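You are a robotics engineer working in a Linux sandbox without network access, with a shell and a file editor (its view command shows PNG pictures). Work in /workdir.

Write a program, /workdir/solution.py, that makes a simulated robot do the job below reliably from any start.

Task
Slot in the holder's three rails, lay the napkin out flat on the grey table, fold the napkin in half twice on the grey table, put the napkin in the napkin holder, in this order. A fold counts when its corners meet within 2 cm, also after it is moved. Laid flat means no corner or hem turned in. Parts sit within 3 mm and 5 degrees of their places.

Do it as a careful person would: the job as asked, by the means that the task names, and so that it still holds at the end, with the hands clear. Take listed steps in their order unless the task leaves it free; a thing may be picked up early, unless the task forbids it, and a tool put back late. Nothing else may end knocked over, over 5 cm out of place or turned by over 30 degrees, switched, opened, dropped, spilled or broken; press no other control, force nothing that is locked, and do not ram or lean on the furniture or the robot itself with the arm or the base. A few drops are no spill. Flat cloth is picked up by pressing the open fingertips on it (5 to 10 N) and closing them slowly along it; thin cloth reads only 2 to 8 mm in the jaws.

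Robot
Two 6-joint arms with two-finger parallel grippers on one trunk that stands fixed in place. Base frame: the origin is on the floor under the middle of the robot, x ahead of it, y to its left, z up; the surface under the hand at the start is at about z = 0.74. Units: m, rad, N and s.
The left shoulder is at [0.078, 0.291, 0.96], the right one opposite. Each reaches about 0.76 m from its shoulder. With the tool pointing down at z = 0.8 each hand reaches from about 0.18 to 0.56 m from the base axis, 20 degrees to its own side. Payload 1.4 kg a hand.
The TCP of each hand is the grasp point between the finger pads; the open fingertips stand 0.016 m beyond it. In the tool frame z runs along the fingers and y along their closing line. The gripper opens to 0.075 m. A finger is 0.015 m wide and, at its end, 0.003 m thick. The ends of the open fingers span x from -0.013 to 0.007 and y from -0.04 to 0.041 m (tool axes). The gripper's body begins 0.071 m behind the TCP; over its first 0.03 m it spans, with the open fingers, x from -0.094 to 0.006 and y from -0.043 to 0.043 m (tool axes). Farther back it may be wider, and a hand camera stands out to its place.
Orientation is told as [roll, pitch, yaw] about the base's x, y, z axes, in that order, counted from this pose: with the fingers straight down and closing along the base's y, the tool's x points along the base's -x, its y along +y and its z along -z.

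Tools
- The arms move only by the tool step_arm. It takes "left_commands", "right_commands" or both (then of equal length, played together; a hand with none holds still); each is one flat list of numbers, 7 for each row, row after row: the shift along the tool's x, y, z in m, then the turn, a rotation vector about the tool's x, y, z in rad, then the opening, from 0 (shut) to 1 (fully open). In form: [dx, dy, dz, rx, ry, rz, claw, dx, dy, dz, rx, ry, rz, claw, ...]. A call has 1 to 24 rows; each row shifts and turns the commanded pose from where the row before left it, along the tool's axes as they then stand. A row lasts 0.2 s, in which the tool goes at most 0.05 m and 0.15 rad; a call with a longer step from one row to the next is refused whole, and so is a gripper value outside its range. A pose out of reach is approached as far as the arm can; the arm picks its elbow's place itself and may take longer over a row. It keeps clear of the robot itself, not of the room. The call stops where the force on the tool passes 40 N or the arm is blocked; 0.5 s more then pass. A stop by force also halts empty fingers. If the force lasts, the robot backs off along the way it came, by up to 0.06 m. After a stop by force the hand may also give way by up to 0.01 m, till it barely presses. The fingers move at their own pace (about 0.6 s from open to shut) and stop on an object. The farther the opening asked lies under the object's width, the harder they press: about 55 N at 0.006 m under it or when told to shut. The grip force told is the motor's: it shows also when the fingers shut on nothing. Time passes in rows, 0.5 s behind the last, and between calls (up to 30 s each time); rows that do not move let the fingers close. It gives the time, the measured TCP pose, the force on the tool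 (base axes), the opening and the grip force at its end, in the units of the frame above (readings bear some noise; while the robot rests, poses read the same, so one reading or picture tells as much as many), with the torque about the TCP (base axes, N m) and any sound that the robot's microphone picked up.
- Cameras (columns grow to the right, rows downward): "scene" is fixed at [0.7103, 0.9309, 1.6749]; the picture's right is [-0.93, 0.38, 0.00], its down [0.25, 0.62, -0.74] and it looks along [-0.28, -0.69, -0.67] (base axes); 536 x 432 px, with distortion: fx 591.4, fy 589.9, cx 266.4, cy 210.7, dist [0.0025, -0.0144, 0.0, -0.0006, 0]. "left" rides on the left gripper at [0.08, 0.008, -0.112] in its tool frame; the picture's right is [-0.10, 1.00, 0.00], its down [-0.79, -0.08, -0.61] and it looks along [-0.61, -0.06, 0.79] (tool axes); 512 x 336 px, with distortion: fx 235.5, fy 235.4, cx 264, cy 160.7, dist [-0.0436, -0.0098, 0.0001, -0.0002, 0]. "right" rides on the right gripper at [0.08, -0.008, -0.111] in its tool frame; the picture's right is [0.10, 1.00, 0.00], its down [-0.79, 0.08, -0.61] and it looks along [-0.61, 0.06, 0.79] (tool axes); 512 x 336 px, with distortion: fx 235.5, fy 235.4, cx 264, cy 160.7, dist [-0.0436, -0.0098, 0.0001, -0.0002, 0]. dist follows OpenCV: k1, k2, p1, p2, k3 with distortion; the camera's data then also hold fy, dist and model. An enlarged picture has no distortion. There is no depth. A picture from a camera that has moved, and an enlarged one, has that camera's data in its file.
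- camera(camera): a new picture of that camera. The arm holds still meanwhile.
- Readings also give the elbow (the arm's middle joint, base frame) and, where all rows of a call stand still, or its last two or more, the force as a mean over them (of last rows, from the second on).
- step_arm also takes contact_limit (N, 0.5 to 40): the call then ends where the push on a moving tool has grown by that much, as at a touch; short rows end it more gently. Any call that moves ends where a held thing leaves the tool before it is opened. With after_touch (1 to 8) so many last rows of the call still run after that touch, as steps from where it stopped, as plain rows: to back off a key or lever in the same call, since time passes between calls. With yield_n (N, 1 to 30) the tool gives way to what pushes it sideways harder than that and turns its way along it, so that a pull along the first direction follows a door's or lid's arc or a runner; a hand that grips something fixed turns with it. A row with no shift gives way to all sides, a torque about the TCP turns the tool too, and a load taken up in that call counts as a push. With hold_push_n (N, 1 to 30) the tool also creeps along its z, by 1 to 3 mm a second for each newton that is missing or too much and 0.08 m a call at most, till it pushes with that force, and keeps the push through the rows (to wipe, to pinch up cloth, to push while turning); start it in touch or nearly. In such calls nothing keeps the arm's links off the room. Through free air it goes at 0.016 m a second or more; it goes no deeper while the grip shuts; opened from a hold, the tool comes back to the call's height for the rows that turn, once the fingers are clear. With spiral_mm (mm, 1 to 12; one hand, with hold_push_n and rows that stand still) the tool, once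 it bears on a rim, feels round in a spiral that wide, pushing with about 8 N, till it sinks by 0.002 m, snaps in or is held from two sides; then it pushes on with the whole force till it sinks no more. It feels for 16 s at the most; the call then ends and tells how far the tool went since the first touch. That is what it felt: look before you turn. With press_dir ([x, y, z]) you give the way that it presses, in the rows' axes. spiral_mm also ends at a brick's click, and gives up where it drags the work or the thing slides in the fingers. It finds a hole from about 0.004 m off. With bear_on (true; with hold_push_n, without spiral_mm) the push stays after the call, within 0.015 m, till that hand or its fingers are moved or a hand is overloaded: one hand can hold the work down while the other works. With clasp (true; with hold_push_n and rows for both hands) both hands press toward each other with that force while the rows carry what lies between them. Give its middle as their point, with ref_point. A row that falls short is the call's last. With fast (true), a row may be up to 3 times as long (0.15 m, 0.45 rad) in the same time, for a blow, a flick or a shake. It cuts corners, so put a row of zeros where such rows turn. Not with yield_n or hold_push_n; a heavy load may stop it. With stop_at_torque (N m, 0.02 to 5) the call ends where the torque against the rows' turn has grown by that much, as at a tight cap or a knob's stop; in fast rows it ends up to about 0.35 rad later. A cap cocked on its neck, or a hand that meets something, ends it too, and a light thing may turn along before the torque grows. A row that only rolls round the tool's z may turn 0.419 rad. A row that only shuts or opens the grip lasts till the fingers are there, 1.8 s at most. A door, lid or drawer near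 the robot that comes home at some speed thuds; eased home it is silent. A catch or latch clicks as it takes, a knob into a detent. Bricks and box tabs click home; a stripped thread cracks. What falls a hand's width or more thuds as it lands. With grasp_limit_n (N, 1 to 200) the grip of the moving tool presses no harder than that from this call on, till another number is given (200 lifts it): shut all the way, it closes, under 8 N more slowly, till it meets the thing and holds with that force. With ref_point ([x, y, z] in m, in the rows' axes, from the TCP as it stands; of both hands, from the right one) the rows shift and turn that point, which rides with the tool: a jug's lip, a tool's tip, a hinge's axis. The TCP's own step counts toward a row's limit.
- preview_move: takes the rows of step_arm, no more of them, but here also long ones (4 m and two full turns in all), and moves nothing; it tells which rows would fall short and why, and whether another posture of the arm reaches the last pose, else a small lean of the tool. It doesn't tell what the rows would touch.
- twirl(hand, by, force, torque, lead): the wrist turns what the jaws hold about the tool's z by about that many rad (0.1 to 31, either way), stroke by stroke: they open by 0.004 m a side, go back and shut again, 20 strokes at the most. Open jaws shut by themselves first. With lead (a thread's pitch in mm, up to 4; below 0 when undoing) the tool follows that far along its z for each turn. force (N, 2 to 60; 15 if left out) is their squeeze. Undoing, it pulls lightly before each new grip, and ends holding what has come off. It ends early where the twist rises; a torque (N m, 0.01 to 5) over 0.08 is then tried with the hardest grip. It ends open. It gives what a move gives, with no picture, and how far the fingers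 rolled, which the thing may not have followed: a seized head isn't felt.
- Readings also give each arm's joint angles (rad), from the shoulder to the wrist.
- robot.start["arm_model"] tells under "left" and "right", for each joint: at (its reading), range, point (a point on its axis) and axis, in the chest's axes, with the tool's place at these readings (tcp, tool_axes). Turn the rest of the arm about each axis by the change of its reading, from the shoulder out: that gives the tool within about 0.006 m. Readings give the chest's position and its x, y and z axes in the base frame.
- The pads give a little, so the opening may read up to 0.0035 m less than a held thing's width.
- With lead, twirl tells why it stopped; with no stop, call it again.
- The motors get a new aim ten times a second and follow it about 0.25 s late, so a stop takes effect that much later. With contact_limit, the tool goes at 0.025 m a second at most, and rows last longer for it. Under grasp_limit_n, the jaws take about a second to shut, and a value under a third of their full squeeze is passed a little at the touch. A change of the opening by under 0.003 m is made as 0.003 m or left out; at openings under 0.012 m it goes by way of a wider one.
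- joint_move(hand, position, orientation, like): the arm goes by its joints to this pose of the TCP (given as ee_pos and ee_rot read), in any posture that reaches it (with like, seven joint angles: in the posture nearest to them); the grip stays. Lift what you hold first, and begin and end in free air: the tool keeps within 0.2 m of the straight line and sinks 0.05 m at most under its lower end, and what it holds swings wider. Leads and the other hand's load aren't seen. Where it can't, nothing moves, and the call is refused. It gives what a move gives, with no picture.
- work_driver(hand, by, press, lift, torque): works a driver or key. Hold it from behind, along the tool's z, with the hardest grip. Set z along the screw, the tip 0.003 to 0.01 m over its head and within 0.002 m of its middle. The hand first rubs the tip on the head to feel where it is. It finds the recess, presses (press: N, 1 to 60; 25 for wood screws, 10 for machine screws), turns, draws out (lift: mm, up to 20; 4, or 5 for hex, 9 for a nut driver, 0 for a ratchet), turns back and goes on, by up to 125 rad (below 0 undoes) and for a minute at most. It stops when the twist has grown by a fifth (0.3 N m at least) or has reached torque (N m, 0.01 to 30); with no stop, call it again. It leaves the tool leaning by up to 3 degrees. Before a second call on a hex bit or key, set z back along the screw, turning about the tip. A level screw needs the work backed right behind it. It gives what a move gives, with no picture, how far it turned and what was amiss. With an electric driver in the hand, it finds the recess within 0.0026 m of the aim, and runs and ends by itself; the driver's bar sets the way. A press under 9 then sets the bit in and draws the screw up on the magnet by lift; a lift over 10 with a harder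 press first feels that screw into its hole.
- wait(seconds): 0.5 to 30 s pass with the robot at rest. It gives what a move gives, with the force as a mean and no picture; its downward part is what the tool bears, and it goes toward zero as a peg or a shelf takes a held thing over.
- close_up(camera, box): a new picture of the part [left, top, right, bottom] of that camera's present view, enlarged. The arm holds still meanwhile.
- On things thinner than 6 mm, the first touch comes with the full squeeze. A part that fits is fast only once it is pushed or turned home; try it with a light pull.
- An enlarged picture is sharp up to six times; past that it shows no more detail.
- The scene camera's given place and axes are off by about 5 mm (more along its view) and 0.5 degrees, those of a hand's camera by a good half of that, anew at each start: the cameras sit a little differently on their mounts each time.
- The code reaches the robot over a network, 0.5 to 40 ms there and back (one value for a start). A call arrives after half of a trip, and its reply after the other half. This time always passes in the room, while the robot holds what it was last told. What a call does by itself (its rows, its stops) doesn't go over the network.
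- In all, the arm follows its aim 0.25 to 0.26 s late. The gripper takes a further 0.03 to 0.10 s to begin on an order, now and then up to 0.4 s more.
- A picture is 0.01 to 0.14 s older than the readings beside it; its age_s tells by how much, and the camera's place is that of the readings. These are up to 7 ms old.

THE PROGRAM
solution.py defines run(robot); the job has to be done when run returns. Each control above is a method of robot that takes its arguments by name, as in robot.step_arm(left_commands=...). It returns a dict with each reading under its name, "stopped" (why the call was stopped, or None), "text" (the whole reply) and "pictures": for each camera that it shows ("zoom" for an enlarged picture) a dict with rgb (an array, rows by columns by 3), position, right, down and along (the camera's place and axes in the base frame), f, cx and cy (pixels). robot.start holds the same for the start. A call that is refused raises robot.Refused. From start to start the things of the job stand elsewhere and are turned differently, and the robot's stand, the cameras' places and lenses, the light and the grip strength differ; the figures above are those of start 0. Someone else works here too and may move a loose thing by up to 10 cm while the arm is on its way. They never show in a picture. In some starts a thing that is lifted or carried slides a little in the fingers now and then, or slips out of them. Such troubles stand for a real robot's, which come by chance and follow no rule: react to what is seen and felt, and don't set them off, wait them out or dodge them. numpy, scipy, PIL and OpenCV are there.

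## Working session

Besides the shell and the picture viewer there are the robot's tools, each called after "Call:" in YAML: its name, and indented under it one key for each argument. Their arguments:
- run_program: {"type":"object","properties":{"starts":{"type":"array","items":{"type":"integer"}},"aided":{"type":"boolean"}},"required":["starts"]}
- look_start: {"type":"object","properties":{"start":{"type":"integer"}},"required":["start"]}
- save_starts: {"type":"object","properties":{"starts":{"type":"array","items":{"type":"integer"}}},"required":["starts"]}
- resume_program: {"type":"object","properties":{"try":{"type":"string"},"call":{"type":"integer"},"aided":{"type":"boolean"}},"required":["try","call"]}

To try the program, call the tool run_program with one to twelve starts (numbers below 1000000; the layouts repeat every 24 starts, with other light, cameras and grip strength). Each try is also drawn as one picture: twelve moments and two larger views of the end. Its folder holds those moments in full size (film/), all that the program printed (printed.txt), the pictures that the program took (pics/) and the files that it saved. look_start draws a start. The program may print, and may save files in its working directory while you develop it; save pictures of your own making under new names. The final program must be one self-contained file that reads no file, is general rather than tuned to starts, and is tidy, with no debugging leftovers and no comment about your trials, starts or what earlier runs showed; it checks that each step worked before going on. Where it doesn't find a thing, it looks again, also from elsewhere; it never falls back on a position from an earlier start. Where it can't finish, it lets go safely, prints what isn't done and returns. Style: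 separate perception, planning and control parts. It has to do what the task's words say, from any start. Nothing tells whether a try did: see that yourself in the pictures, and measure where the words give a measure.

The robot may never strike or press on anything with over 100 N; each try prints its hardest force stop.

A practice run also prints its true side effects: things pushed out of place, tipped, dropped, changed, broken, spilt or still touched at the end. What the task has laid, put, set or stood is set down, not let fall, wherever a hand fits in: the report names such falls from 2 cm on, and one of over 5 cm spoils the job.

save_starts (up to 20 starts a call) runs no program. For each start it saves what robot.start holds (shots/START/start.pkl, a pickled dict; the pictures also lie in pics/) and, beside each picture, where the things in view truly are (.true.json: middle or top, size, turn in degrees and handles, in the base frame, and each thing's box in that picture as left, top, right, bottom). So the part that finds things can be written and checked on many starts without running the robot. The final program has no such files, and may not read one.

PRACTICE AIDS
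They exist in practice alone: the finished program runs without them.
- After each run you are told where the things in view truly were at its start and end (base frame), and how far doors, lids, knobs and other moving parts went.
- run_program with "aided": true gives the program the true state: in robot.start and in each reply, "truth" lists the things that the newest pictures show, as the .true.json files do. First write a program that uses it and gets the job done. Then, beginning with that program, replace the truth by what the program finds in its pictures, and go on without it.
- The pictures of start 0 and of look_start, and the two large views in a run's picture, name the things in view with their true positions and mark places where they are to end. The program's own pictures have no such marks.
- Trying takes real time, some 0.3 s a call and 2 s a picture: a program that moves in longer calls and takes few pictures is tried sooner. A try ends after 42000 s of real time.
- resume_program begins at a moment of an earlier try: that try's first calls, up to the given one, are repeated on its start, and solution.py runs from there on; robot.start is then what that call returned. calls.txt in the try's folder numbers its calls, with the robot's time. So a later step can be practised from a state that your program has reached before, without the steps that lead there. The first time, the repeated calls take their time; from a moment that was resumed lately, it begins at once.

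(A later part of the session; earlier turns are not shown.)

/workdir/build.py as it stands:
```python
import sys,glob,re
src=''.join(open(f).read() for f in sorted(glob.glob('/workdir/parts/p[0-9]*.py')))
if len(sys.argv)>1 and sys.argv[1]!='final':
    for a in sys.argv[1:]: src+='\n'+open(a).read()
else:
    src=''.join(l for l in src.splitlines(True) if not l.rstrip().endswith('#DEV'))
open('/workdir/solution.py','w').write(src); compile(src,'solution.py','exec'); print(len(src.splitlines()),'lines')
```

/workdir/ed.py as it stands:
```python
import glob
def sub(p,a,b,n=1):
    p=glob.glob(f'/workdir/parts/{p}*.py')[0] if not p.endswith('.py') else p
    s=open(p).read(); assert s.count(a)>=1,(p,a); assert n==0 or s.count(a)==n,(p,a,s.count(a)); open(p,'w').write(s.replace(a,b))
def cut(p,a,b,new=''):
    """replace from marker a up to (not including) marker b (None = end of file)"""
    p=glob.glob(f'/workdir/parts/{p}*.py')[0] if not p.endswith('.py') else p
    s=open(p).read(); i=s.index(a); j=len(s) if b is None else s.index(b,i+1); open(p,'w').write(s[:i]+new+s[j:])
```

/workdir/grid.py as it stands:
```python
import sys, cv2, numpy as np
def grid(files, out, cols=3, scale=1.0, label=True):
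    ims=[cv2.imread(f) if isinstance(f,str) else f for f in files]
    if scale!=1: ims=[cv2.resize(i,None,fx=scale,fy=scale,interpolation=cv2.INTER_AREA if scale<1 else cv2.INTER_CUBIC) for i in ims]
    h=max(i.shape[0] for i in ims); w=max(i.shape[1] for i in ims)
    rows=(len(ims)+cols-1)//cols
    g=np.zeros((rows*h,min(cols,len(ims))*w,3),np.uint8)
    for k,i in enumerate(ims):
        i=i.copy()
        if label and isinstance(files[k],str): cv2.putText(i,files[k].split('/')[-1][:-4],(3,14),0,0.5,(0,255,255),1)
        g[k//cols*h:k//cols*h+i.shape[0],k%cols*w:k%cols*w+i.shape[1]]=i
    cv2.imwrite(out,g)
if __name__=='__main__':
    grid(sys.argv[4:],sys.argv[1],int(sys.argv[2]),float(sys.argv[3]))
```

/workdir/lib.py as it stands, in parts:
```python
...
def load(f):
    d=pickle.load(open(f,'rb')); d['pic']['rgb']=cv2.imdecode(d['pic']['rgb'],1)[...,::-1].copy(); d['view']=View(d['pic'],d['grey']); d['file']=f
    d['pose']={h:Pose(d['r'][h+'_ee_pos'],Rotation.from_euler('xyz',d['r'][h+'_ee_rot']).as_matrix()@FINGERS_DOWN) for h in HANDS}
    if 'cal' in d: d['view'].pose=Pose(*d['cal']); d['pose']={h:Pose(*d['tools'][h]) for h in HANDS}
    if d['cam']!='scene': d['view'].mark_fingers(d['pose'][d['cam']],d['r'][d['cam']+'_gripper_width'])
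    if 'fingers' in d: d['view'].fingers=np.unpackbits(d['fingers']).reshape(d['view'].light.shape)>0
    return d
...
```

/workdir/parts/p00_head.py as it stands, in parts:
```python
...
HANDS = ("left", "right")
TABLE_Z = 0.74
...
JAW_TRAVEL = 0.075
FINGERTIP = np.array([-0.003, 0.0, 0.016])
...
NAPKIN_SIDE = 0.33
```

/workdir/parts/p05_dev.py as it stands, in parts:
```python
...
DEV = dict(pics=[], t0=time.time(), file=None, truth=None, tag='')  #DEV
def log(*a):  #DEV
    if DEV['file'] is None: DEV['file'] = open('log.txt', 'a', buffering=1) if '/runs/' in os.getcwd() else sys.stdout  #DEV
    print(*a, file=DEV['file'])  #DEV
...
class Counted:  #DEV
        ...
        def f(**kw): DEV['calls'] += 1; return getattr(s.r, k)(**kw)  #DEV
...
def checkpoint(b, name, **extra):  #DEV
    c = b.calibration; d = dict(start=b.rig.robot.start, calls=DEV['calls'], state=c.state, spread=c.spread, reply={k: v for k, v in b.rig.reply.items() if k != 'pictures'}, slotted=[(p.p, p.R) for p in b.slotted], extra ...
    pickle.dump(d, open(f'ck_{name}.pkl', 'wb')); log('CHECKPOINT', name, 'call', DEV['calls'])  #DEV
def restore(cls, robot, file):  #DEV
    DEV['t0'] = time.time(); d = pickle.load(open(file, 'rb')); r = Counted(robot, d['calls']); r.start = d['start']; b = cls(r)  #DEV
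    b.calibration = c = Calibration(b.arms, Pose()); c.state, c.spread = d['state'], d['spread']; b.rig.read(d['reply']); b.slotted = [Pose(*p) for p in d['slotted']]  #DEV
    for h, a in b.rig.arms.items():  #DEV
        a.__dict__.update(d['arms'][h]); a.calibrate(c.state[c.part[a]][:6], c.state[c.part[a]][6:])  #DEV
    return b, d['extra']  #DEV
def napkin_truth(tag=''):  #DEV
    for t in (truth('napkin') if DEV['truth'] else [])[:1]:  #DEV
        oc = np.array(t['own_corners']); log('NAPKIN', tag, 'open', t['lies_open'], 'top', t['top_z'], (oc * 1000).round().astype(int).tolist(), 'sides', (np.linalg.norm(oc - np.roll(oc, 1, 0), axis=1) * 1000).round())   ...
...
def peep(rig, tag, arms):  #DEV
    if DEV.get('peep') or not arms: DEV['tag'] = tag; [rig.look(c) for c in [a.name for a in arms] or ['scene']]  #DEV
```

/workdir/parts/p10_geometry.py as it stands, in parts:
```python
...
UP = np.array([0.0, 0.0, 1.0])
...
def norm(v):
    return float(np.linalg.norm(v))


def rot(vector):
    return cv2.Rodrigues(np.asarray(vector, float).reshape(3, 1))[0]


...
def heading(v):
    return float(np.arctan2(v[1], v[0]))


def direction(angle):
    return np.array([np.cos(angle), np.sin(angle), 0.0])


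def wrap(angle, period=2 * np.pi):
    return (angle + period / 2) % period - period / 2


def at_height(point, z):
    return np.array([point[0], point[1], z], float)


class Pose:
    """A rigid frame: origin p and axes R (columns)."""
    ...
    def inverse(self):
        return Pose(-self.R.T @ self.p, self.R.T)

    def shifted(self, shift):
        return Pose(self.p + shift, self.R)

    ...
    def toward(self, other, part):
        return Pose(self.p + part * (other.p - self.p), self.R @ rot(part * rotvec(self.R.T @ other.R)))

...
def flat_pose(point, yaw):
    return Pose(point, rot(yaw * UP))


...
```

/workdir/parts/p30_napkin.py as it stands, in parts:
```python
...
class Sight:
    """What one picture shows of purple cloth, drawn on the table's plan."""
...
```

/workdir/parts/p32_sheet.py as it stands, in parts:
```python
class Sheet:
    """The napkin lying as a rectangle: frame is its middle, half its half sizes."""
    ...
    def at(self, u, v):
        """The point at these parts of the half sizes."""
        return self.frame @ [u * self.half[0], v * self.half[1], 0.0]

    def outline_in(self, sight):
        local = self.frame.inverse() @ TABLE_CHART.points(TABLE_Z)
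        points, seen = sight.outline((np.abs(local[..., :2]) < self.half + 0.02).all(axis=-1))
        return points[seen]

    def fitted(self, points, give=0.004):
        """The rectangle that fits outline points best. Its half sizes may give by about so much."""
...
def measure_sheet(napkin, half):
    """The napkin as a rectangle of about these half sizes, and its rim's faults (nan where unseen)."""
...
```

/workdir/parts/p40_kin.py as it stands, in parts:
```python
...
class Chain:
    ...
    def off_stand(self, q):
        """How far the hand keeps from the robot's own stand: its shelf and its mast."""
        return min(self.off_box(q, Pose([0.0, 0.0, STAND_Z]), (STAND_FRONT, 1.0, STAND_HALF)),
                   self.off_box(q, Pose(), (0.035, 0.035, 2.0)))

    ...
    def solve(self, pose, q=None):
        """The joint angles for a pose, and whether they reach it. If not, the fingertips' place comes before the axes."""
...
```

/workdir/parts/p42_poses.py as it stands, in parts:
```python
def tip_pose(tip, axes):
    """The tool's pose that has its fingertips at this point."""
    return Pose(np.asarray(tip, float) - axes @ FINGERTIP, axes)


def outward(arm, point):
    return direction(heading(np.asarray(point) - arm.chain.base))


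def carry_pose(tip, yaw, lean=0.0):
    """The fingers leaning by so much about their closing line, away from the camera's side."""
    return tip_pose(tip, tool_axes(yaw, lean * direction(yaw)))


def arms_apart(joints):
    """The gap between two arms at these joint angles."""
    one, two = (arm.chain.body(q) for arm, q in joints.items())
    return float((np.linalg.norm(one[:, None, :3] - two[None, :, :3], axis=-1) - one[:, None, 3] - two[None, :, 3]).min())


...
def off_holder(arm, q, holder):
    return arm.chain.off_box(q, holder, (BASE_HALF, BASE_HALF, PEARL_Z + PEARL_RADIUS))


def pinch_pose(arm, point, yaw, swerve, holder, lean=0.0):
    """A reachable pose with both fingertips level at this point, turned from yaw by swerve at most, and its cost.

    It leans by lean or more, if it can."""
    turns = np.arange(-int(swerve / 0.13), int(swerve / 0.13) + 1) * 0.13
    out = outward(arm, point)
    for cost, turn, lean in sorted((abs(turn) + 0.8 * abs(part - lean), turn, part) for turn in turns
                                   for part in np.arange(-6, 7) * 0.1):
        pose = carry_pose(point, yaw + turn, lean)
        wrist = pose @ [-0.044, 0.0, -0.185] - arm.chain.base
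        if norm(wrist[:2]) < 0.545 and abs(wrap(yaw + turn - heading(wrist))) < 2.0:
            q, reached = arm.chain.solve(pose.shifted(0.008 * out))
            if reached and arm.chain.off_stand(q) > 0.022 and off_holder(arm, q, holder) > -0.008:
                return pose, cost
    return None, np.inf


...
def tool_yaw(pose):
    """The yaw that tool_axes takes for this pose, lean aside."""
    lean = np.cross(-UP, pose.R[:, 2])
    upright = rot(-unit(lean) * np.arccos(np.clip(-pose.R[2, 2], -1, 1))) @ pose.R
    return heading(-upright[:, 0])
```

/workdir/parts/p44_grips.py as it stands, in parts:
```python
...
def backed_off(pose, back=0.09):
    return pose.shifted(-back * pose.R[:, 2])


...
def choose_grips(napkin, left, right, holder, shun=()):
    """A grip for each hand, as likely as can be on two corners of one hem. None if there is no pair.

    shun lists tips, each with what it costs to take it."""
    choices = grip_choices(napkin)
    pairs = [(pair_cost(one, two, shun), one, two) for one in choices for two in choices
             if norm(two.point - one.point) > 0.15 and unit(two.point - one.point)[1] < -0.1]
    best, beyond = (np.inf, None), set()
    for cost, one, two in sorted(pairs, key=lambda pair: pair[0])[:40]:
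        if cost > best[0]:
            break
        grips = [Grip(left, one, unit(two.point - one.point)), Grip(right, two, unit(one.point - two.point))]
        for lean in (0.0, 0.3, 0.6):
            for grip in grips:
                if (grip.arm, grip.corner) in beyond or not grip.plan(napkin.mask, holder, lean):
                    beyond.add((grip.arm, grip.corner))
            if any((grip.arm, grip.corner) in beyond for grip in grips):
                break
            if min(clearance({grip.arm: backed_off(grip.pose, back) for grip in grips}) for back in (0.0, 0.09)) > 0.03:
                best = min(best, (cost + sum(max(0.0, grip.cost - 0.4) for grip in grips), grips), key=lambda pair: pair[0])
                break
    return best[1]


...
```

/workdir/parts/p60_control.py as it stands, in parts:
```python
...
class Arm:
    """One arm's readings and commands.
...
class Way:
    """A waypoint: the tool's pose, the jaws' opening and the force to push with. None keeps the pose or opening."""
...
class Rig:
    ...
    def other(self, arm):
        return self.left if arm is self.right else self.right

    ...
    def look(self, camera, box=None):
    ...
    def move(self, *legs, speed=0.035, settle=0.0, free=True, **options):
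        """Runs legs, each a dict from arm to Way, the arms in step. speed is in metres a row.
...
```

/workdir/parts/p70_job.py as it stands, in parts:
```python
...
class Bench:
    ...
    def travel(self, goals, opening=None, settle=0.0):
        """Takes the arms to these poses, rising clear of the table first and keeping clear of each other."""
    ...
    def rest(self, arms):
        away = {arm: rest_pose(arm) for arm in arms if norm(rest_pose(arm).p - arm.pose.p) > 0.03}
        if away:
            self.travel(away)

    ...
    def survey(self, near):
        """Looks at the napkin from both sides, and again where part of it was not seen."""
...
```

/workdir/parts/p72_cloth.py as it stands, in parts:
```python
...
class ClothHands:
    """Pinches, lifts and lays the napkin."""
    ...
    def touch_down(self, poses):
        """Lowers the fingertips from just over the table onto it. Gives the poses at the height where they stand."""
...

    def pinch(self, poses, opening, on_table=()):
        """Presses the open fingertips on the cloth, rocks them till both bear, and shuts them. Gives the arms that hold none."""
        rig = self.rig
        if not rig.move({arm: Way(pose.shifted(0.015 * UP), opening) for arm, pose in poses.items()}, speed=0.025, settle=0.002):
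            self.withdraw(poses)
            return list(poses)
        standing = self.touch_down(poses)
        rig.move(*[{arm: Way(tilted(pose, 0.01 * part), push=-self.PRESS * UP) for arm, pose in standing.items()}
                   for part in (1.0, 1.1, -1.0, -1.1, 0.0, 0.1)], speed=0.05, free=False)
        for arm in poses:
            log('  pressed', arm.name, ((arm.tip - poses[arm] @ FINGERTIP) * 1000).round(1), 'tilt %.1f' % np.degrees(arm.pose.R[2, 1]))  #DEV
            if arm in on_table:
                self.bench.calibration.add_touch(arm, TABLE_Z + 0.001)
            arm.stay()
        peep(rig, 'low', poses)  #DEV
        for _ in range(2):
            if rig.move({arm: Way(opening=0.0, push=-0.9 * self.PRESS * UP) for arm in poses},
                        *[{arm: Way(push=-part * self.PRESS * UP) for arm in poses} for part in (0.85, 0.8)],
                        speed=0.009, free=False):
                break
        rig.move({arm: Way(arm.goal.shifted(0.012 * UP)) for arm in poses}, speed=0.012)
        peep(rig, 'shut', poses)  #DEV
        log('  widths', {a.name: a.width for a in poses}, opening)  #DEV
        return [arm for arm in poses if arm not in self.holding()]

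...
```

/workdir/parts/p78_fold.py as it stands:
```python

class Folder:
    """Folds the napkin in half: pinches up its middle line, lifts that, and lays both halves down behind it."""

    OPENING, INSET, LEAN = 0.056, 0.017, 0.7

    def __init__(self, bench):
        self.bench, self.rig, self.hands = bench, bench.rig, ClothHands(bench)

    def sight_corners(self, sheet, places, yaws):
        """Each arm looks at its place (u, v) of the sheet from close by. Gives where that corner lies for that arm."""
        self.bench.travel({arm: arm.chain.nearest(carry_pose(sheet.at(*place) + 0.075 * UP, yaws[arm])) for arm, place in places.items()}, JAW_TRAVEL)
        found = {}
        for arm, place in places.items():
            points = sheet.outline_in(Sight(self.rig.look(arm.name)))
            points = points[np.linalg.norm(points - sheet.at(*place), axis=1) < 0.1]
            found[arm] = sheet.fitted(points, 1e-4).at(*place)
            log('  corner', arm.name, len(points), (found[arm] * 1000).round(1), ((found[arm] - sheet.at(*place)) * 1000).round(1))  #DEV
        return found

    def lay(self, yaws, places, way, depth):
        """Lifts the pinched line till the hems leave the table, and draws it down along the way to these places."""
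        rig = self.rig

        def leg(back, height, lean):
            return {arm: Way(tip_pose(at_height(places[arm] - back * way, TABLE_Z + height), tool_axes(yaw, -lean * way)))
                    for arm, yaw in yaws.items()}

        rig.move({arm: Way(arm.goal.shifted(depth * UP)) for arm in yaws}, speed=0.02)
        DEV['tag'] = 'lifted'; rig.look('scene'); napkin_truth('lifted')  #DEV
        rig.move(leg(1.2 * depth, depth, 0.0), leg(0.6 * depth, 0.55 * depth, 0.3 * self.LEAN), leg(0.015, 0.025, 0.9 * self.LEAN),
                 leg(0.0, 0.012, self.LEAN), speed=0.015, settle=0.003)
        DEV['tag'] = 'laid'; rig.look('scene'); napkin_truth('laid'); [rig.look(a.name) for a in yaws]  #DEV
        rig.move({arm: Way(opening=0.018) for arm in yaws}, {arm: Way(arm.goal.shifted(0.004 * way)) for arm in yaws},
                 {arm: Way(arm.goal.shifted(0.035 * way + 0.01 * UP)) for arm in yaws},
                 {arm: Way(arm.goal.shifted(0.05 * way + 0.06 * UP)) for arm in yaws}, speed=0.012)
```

View /workdir/view/a.png

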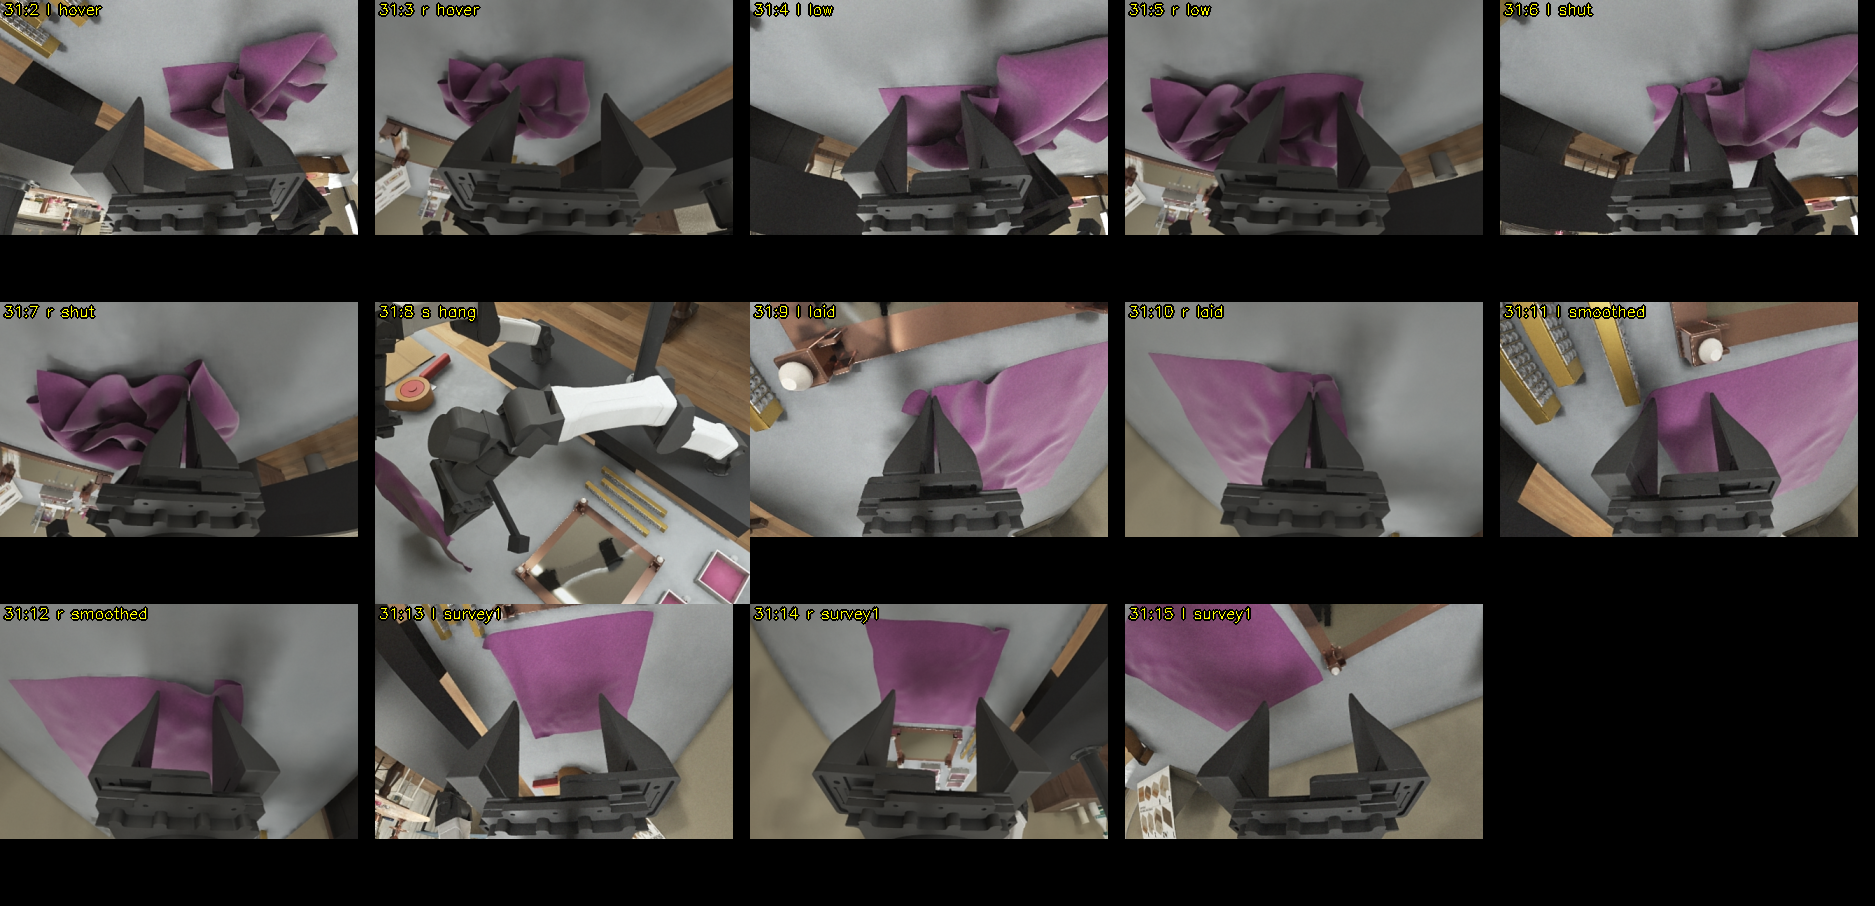

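```bash
cd /workdir && python - <<'E'
from ed import *
sub('p42','''        pose = carry_pose(point, yaw + turn, lean)
        wrist = pose @ [-0.044, 0.0, -0.185] - arm.chain.base
        if norm(wrist[:2]) < 0.545 and abs(wrap(yaw + turn - heading(wrist))) < 2.0:
            q, reached = arm.chain.solve(pose.shifted(0.008 * out))
            if reached and arm.chain.off_stand(q) > 0.022 and off_holder(arm, q, holder) > -0.008:
                return pose, cost
''','''        pose = carry_pose(point, yaw + turn, lean)
        if can_pinch(arm, pose, holder):
            return pose, cost
''')
sub('p42','''    out = outward(arm, point)
    for cost''','    for cost')
sub('p42','def pinch_pose(','''def can_pinch(arm, pose, holder):
    """Whether the arm reaches this low pose with something to spare, clear of the stand and the holder."""
    wrist = pose @ [-0.044, 0.0, -0.185] - arm.chain.base
    if norm(wrist[:2]) > 0.545 or abs(wrap(tool_yaw(pose) - heading(wrist))) > 2.0:
        return False
    q, reached = arm.chain.solve(pose.shifted(0.008 * outward(arm, pose.p)))
    return reached and arm.chain.off_stand(q) > 0.022 and off_holder(arm, q, holder) > -0.008


def pinch_pose(''')
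open('parts/p44_grips.py','a').write('''

def plan_line(points, holder):
    """Poses for both hands, the left one first, that pinch up one ridge between their points. None if there are none.

    On a long ridge both cameras stand outside. On a short one the hands stand one behind the other and lean apart."""
    (left, one), (right, two) = points.items()
    yaws = {left: heading(two - one), right: heading(one - two) if norm(two - one) > 0.2 else heading(two - one)}
    choices = []
    for arm, point in points.items():
        poses = [(abs(lean), carry_pose(point, yaws[arm], lean)) for lean in np.arange(-5, 8) * 0.1]
        choices.append([(cost, pose, arm.chain.solve(pose)[0]) for cost, pose in poses if can_pinch(arm, pose, holder)])
    pairs = sorted(((a, b) for a in choices[0] for b in choices[1]), key=lambda pair: pair[0][0] ** 2 + 2 * pair[1][0] ** 2)
    return next(({left: a[1], right: b[1]} for a, b in pairs if arms_apart({left: a[2], right: b[2]}) > 0.03), None)
''')
sub('p72','''        standing = self.touch_down(poses)
        rig.move(*[{arm: Way(tilted''','''        standing = self.touch_down(poses)
        slips = {arm: at_height(standing[arm].p - pose.p, 0.0) for arm, pose in poses.items()}
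        log('  slips', {a.name: (s @ poses[a].R[:, 1] * 1000).round(1) for a, s in slips.items()})  #DEV
        if any(abs(slips[arm] @ pose.R[:, 1]) > within for arm, pose in poses.items()):
            rig.move({arm: Way(arm.goal.shifted(0.012 * UP)) for arm in poses}, speed=0.012)
            rig.move({arm: Way(pose.shifted(0.015 * UP - slips[arm])) for arm, pose in poses.items()}, speed=0.025, settle=0.002)
            standing = self.touch_down({arm: pose.shifted(-slips[arm]) for arm, pose in poses.items()})
            log('  slips', {a.name: ((standing[a].p - p.p) @ p.R[:, 1] * 1000).round(1) for a, p in poses.items()})  #DEV
        rig.move(*[{arm: Way(tilted''')
sub('p72','def pinch(self, poses, opening, on_table=()):','def pinch(self, poses, opening, on_table=(), within=np.inf):')
open('parts/p78_fold.py','w').write('''

class Folder:
    """Folds the napkin in half: pinches up its middle line, lifts that, and lays both halves down behind it."""

    OPENING, INSET, TILT = 0.056, 0.018, 0.6
    HALF = NAPKIN_SIDE / 2 - 0.001

    def __init__(self, bench):
        self.bench, self.rig, self.hands = bench, bench.rig, ClothHands(bench)

    def find_middle(self, arm, sheet, pose):
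        """Where the middle line lies for this arm: it looks at the corners on its side, with the hand standing as in pose.

        The sheet's x runs across the middle line. Gives None if it sees neither corner."""
        side, found = np.sign((sheet.frame.inverse() @ pose.p)[1]), []
        for end in (-1, 1):
            hovers = (pose.shifted(end * run * sheet.frame.R[:, 0] + 0.06 * UP) for run in (0.15, 0.12, 0.09))
            hover = next((hover for hover in hovers if can_pinch(arm, hover, self.bench.holder)), None)
            if hover is not None:
                self.bench.travel({arm: hover}, JAW_TRAVEL)
                points = sheet.outline_in(Sight(self.rig.look(arm.name)))
                points = points[np.linalg.norm(points - sheet.at(end, side), axis=1) < 0.1]
                if len(points) > 70:
                    found.append(sheet.fitted(points, 1e-4).at(end, side) - end * self.HALF * sheet.frame.R[:, 0])
                log('  corner', arm.name, end, len(points), ((found[-1] - sheet.at(0, side)) @ sheet.frame.R * 1000).round(1) if found else '')  #DEV
        return np.mean(found, axis=0) - side * self.INSET * sheet.frame.R[:, 1] if found else None

    def lay(self, arms, crease):
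        """Lifts the pinched line till the hems leave the table, and draws it down to the pose crease, whose x points at the hems."""
        rig = self.rig
        line = flat_pose(np.mean([arm.tip for arm in arms], axis=0), heading(rig.left.tip - rig.right.tip) - np.pi / 2)
        holds = {arm: line.inverse() @ arm.pose for arm in arms}

        def station(back, height, tilt):
            return crease @ Pose([back, 0.0, height], rot([0.0, -tilt * self.TILT, 0.0]))

        def legs(frames):
            return [{arm: Way(frame @ hold) for arm, hold in holds.items()} for frame in frames]

        high, top = line.shifted(0.15 * UP), station(0.19, 0.16, 0.6)
        rig.move(*legs([high] + [high.toward(top, part) for part in (0.25, 0.5, 0.75, 1.0)]), speed=0.02)
        peep(rig, 'lifted', []); napkin_truth('lifted')  #DEV
        rig.move(*legs([station(0.105, 0.085, 0.7), station(0.04, 0.025, 1.0), station(0.025, 0.012, 1.0)]), speed=0.015, settle=0.003)
        peep(rig, 'laid', []); napkin_truth('laid'); peep(rig, 'laid', arms)  #DEV
        rig.move({arm: Way(opening=0.018) for arm in arms},
                 *legs([station(0.021, 0.012, 1.0), station(-0.01, 0.022, 1.0), station(-0.02, 0.08, 0.6)]), speed=0.012)

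    def fold(self, sheet, crease):
        """Folds the sheet across its x, so that the crease lies at this pose."""
        rig, holder = self.rig, self.bench.holder
        ends = sorted((sheet.at(0, side * (1 - self.INSET / sheet.half[1])) for side in (-1, 1)), key=lambda end: end[0] - end[1])
        poses = plan_line(dict(zip((rig.left, rig.right), ends)), holder)
        if poses is None:
            return log('FOLD no plan')
        DEV['tag'] = 'corner'  #DEV
        middles = {}
        for arm, pose in poses.items():
            self.bench.rest([rig.other(arm)])
            middles[arm] = self.find_middle(arm, sheet, pose)
        poses = {arm: tip_pose(middles[arm], pose.R) for arm, pose in poses.items()}
        log('FOLD', {a.name: (p @ FINGERTIP).round(3).tolist() + [round(tool_yaw(p), 2), round(float(np.arccos(-p.R[2, 2])), 2)] for a, p in poses.items()})  #DEV
        self.bench.travel({arm: backed_off(pose) for arm, pose in poses.items()}, self.OPENING)
        empty = self.hands.pinch(poses, self.OPENING, within=0.0025)
        napkin_truth('pinched')  #DEV
        self.lay(list(poses), crease)
''')
E
cat > exp.py <<'E'
def run(robot):
    b,extra=restore(Bench,robot,'/workdir/runs/020_start24/ck_end.pkl'); DEV['limit']=1200; rig=b.rig; f=Folder(b); DEV['peep']=True
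    try:
        DEV['tag']='survey0'; n=b.survey(np.array([.41,-.07,TABLE_Z])); napkin_truth('flat')
        sheet,faults=measure_sheet(n,(.165,.165)); y=min(b.holder.p[1]-.33,-.12)
        f.fold(sheet,flat_pose([.425,y,TABLE_Z],-.45)@Pose([-.0825,0,0]))
        DEV['tag']='survey1'; n=b.survey(np.array([.42,y,TABLE_Z])); napkin_truth('folded'); checkpoint(b,'fold1')
        sheet,faults=measure_sheet(n,(.165,.0825)); log('SHEET',sheet.frame.p,sheet.frame.yaw,sheet.half,np.nanmax(faults))
        f.fold(sheet,flat_pose([.34,y,TABLE_Z],0.0))
        DEV['tag']='survey2'; n=b.survey(np.array([.42,y,TABLE_Z])); napkin_truth('folded'); checkpoint(b,'fold2')
        sheet,faults=measure_sheet(n,(.0825,.0825)); log('SHEET',sheet.frame.p,sheet.frame.yaw,sheet.half,np.nanmax(faults))
    except KeyboardInterrupt: log('watchdog')
E
python build.py exp.py; cat > t18.py <<'E'
from lib import *
ck=pickle.load(open('runs/020_start24/ck_end.pkl','rb')); L,R=[Arm(h,ck['start']) for h in HANDS]
for Hx,Hy in ((.49,.105),(.54,.155),(.44,.155),(.54,.305)):
    H=flat_pose([Hx,Hy,.74],0); y=min(Hy-.33,-.12)
    for nm,sheet in (('one',Sheet(flat_pose([.435,Hy-.327,.74],0),(.165,.165))),('two',Sheet(flat_pose([.425,y,.74],np.pi/2-.45),(.165,.0825)))):
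        ends=sorted((sheet.at(0,s*(1-.018/sheet.half[1])) for s in (-1,1)),key=lambda e:e[0]-e[1]); t=time.time()
        P=plan_line({L:ends[0],R:ends[1]},H)
        print(Hx,Hy,nm,P and [(round(tool_yaw(p),2),round(float(p.R[:,2]@direction(tool_yaw(p))),2),[[can_pinch(a,p.shifted(e*r*sheet.frame.R[:,0]+.06*UP),H)*1 for r in (.15,.12,.09)] for e in (-1,1)]) for a,p in P.items()],round(time.time()-t,1))
E
python t18.py | sed 's/np.int64//g; s/[()]//g'
```

```text
2157 lines
0.49 0.105 one [-1.57, 0.2, [[1, 1, 1], [0, 0, 0]], 1.57, 0.0, [[1, 1, 1], [0, 1, 1]]] 0.3
0.49 0.105 two [-0.45, 0.56, [[0, 0, 0], [1, 1, 1]], -0.45, -0.2, [[1, 1, 1], [0, 0, 0]]] 0.1
0.54 0.155 one [-1.57, 0.1, [[1, 1, 1], [0, 0, 0]], 1.57, 0.0, [[1, 1, 1], [0, 1, 1]]] 0.2
0.54 0.155 two [-0.45, 0.56, [[0, 0, 0], [1, 1, 1]], -0.45, -0.2, [[1, 1, 1], [0, 0, 0]]] 0.2
0.44 0.155 one [-1.57, 0.1, [[1, 1, 1], [0, 0, 0]], 1.57, 0.0, [[1, 1, 1], [0, 1, 1]]] 0.2
0.44 0.155 two [-0.45, 0.56, [[0, 0, 0], [1, 1, 1]], -0.45, -0.2, [[1, 1, 1], [0, 0, 0]]] 0.2
0.54 0.305 one [-1.57, 0.0, [[1, 1, 1], [0, 0, 1]], 1.57, 0.0, [[1, 1, 1], [0, 0, 1]]] 0.2
0.54 0.305 two [-0.45, 0.56, [[0, 0, 0], [1, 1, 1]], -0.45, -0.2, [[1, 1, 1], [0, 0, 0]]] 0.2
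```

```bash
cd /workdir && ls && cat exp.py && wc -l parts/* 2>/dev/null; cat build.py
```

```text
an1.py
an10.py
an11.py
an12.py
an13.py
an14.py
an2.py
an3.py
an4.py
an5.py
an6.py
an7.py
an8.py
an9.py
build.py
coll.pkl
crop.py
e1.py
ed.py
err.pkl
err2.pkl
exp.py
expc.py
grid.py
lg.sh
lib.py
lying.pkl
parts
pics
pin.py
plan.py
rt.py
runs
sheet.py
shots
solution.py
st.py
start0
t1.py
t10.py
t11.py
t12.py
t13.py
t14.py
t15.py
t16.py
t17.py
t18.py
t2.py
t3.py
t4.py
t5.py
t6.py
t7.py
t8.py
t9.py
view
def run(robot):
    b,extra=restore(Bench,robot,'/workdir/runs/020_start24/ck_end.pkl'); DEV['limit']=1200; rig=b.rig; f=Folder(b); DEV['peep']=True
    try:
        DEV['tag']='survey0'; n=b.survey(np.array([.41,-.07,TABLE_Z])); napkin_truth('flat')
        sheet,faults=measure_sheet(n,(.165,.165)); y=min(b.holder.p[1]-.33,-.12)
        f.fold(sheet,flat_pose([.425,y,TABLE_Z],-.45)@Pose([-.0825,0,0]))
        DEV['tag']='survey1'; n=b.survey(np.array([.42,y,TABLE_Z])); napkin_truth('folded'); checkpoint(b,'fold1')
        sheet,faults=measure_sheet(n,(.165,.0825)); log('SHEET',sheet.frame.p,sheet.frame.yaw,sheet.half,np.nanmax(faults))
        f.fold(sheet,flat_pose([.34,y,TABLE_Z],0.0))
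        DEV['tag']='survey2'; n=b.survey(np.array([.42,y,TABLE_Z])); napkin_truth('folded'); checkpoint(b,'fold2')
        sheet,faults=measure_sheet(n,(.0825,.0825)); log('SHEET',sheet.frame.p,sheet.frame.yaw,sheet.half,np.nanmax(faults))
    except KeyboardInterrupt: log('watchdog')
    18 parts/base0.py
    93 parts/dev.py
    33 parts/p00_head.py
    54 parts/p05_dev.py
    91 parts/p10_geometry.py
   180 parts/p20_view.py
   100 parts/p22_holder.py
    93 parts/p24_calibration.py
   116 parts/p26_rails.py
   105 parts/p30_napkin.py
    66 parts/p32_sheet.py
   102 parts/p40_kin.py
    89 parts/p42_poses.py
   134 parts/p44_grips.py
    97 parts/p46_slots.py
   240 parts/p60_control.py
   120 parts/p70_job.py
   110 parts/p72_cloth.py
   119 parts/p74_spread.py
   229 parts/p76_rails.py
    66 parts/p78_fold.py
  2255 total
import sys,glob,re
src=''.join(open(f).read() for f in sorted(glob.glob('/workdir/parts/p[0-9]*.py')))
if len(sys.argv)>1 and sys.argv[1]!='final':
    for a in sys.argv[1:]: src+='\n'+open(a).read()
else:
    src=''.join(l for l in src.splitlines(True) if not l.rstrip().endswith('#DEV'))
open('/workdir/solution.py','w').write(src); compile(src,'solution.py','exec'); print(len(src.splitlines()),'lines')
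```

Call:
resume_program:
  try: "020_start24"
  call: 142
  aided: true

```text
start 24: the program ran to its end; ended at 317 s after 77 calls; force stops 0; side effects: none; picture: runs/032_start24/film.png
truly, at the start (base frame, m): rhinestone rail middle [0.286, 0.281, 0.752], turned -99.0 degrees; rhinestone rail middle [0.338, 0.253, 0.752], turned 87.0 degrees; rhinestone rail middle [0.372, 0.257, 0.752], turned -89.0 degrees; napkin middle [0.458, -0.135, 0.755], its own corners [[0.472, -0.083, 0.741], [0.554, -0.101, 0.756], [0.523, -0.224, 0.741], [0.333, -0.131, 0.741]], 37% lying open; grey table top [0.595, -0.02, 0.74], turned -90.0 degrees; napkin holder top [0.54, 0.255, 0.748], turned -90.0 degrees; napkin holder middle [0.54, 0.255, 0.766], turned -90.0 degrees; little drawer middle [0.344, 0.505, 0.755], turned -90.0 degrees; little drawer middle [0.499, 0.465, 0.755], turned -90.0 degrees
truly, at the end (base frame, m): rhinestone rail middle [0.286, 0.281, 0.752], turned -99.0 degrees; rhinestone rail middle [0.338, 0.253, 0.752], turned 87.0 degrees; rhinestone rail middle [0.372, 0.257, 0.752], turned -89.0 degrees; napkin middle [0.446, -0.08, 0.753], its own corners [[0.537, -0.003, 0.741], [0.504, -0.189, 0.753], [0.502, -0.188, 0.741], [0.464, -0.018, 0.741]], 29% lying open; grey table top [0.595, -0.02, 0.74], turned -90.0 degrees; napkin holder top [0.54, 0.255, 0.748], turned -90.0 degrees; red tape gun middle [0.449, -0.526, 0.769], turned 10.0 degrees; napkin holder middle [0.54, 0.255, 0.766], turned -90.0 degrees
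truly, parts that move: brown carton left bottom flap turns from 90 (shut) to 0 (open) degrees: 0 at the start, 0 to 0 on the way, 0 at the end; brown carton left top flap turns from 90 (shut) to 0 (open) degrees: 0 at the start, 0 to 0 on the way, 0 at the end; brown carton front bottom flap turns from 90 (shut) to 0 (open) degrees: 0 at the start, 0 to 0 on the way, 0 at the end; brown carton left wall turns from 90 (shut) to 0 (open) degrees: 2 at the start, 2 to 2 on the way, 2 at the end
```

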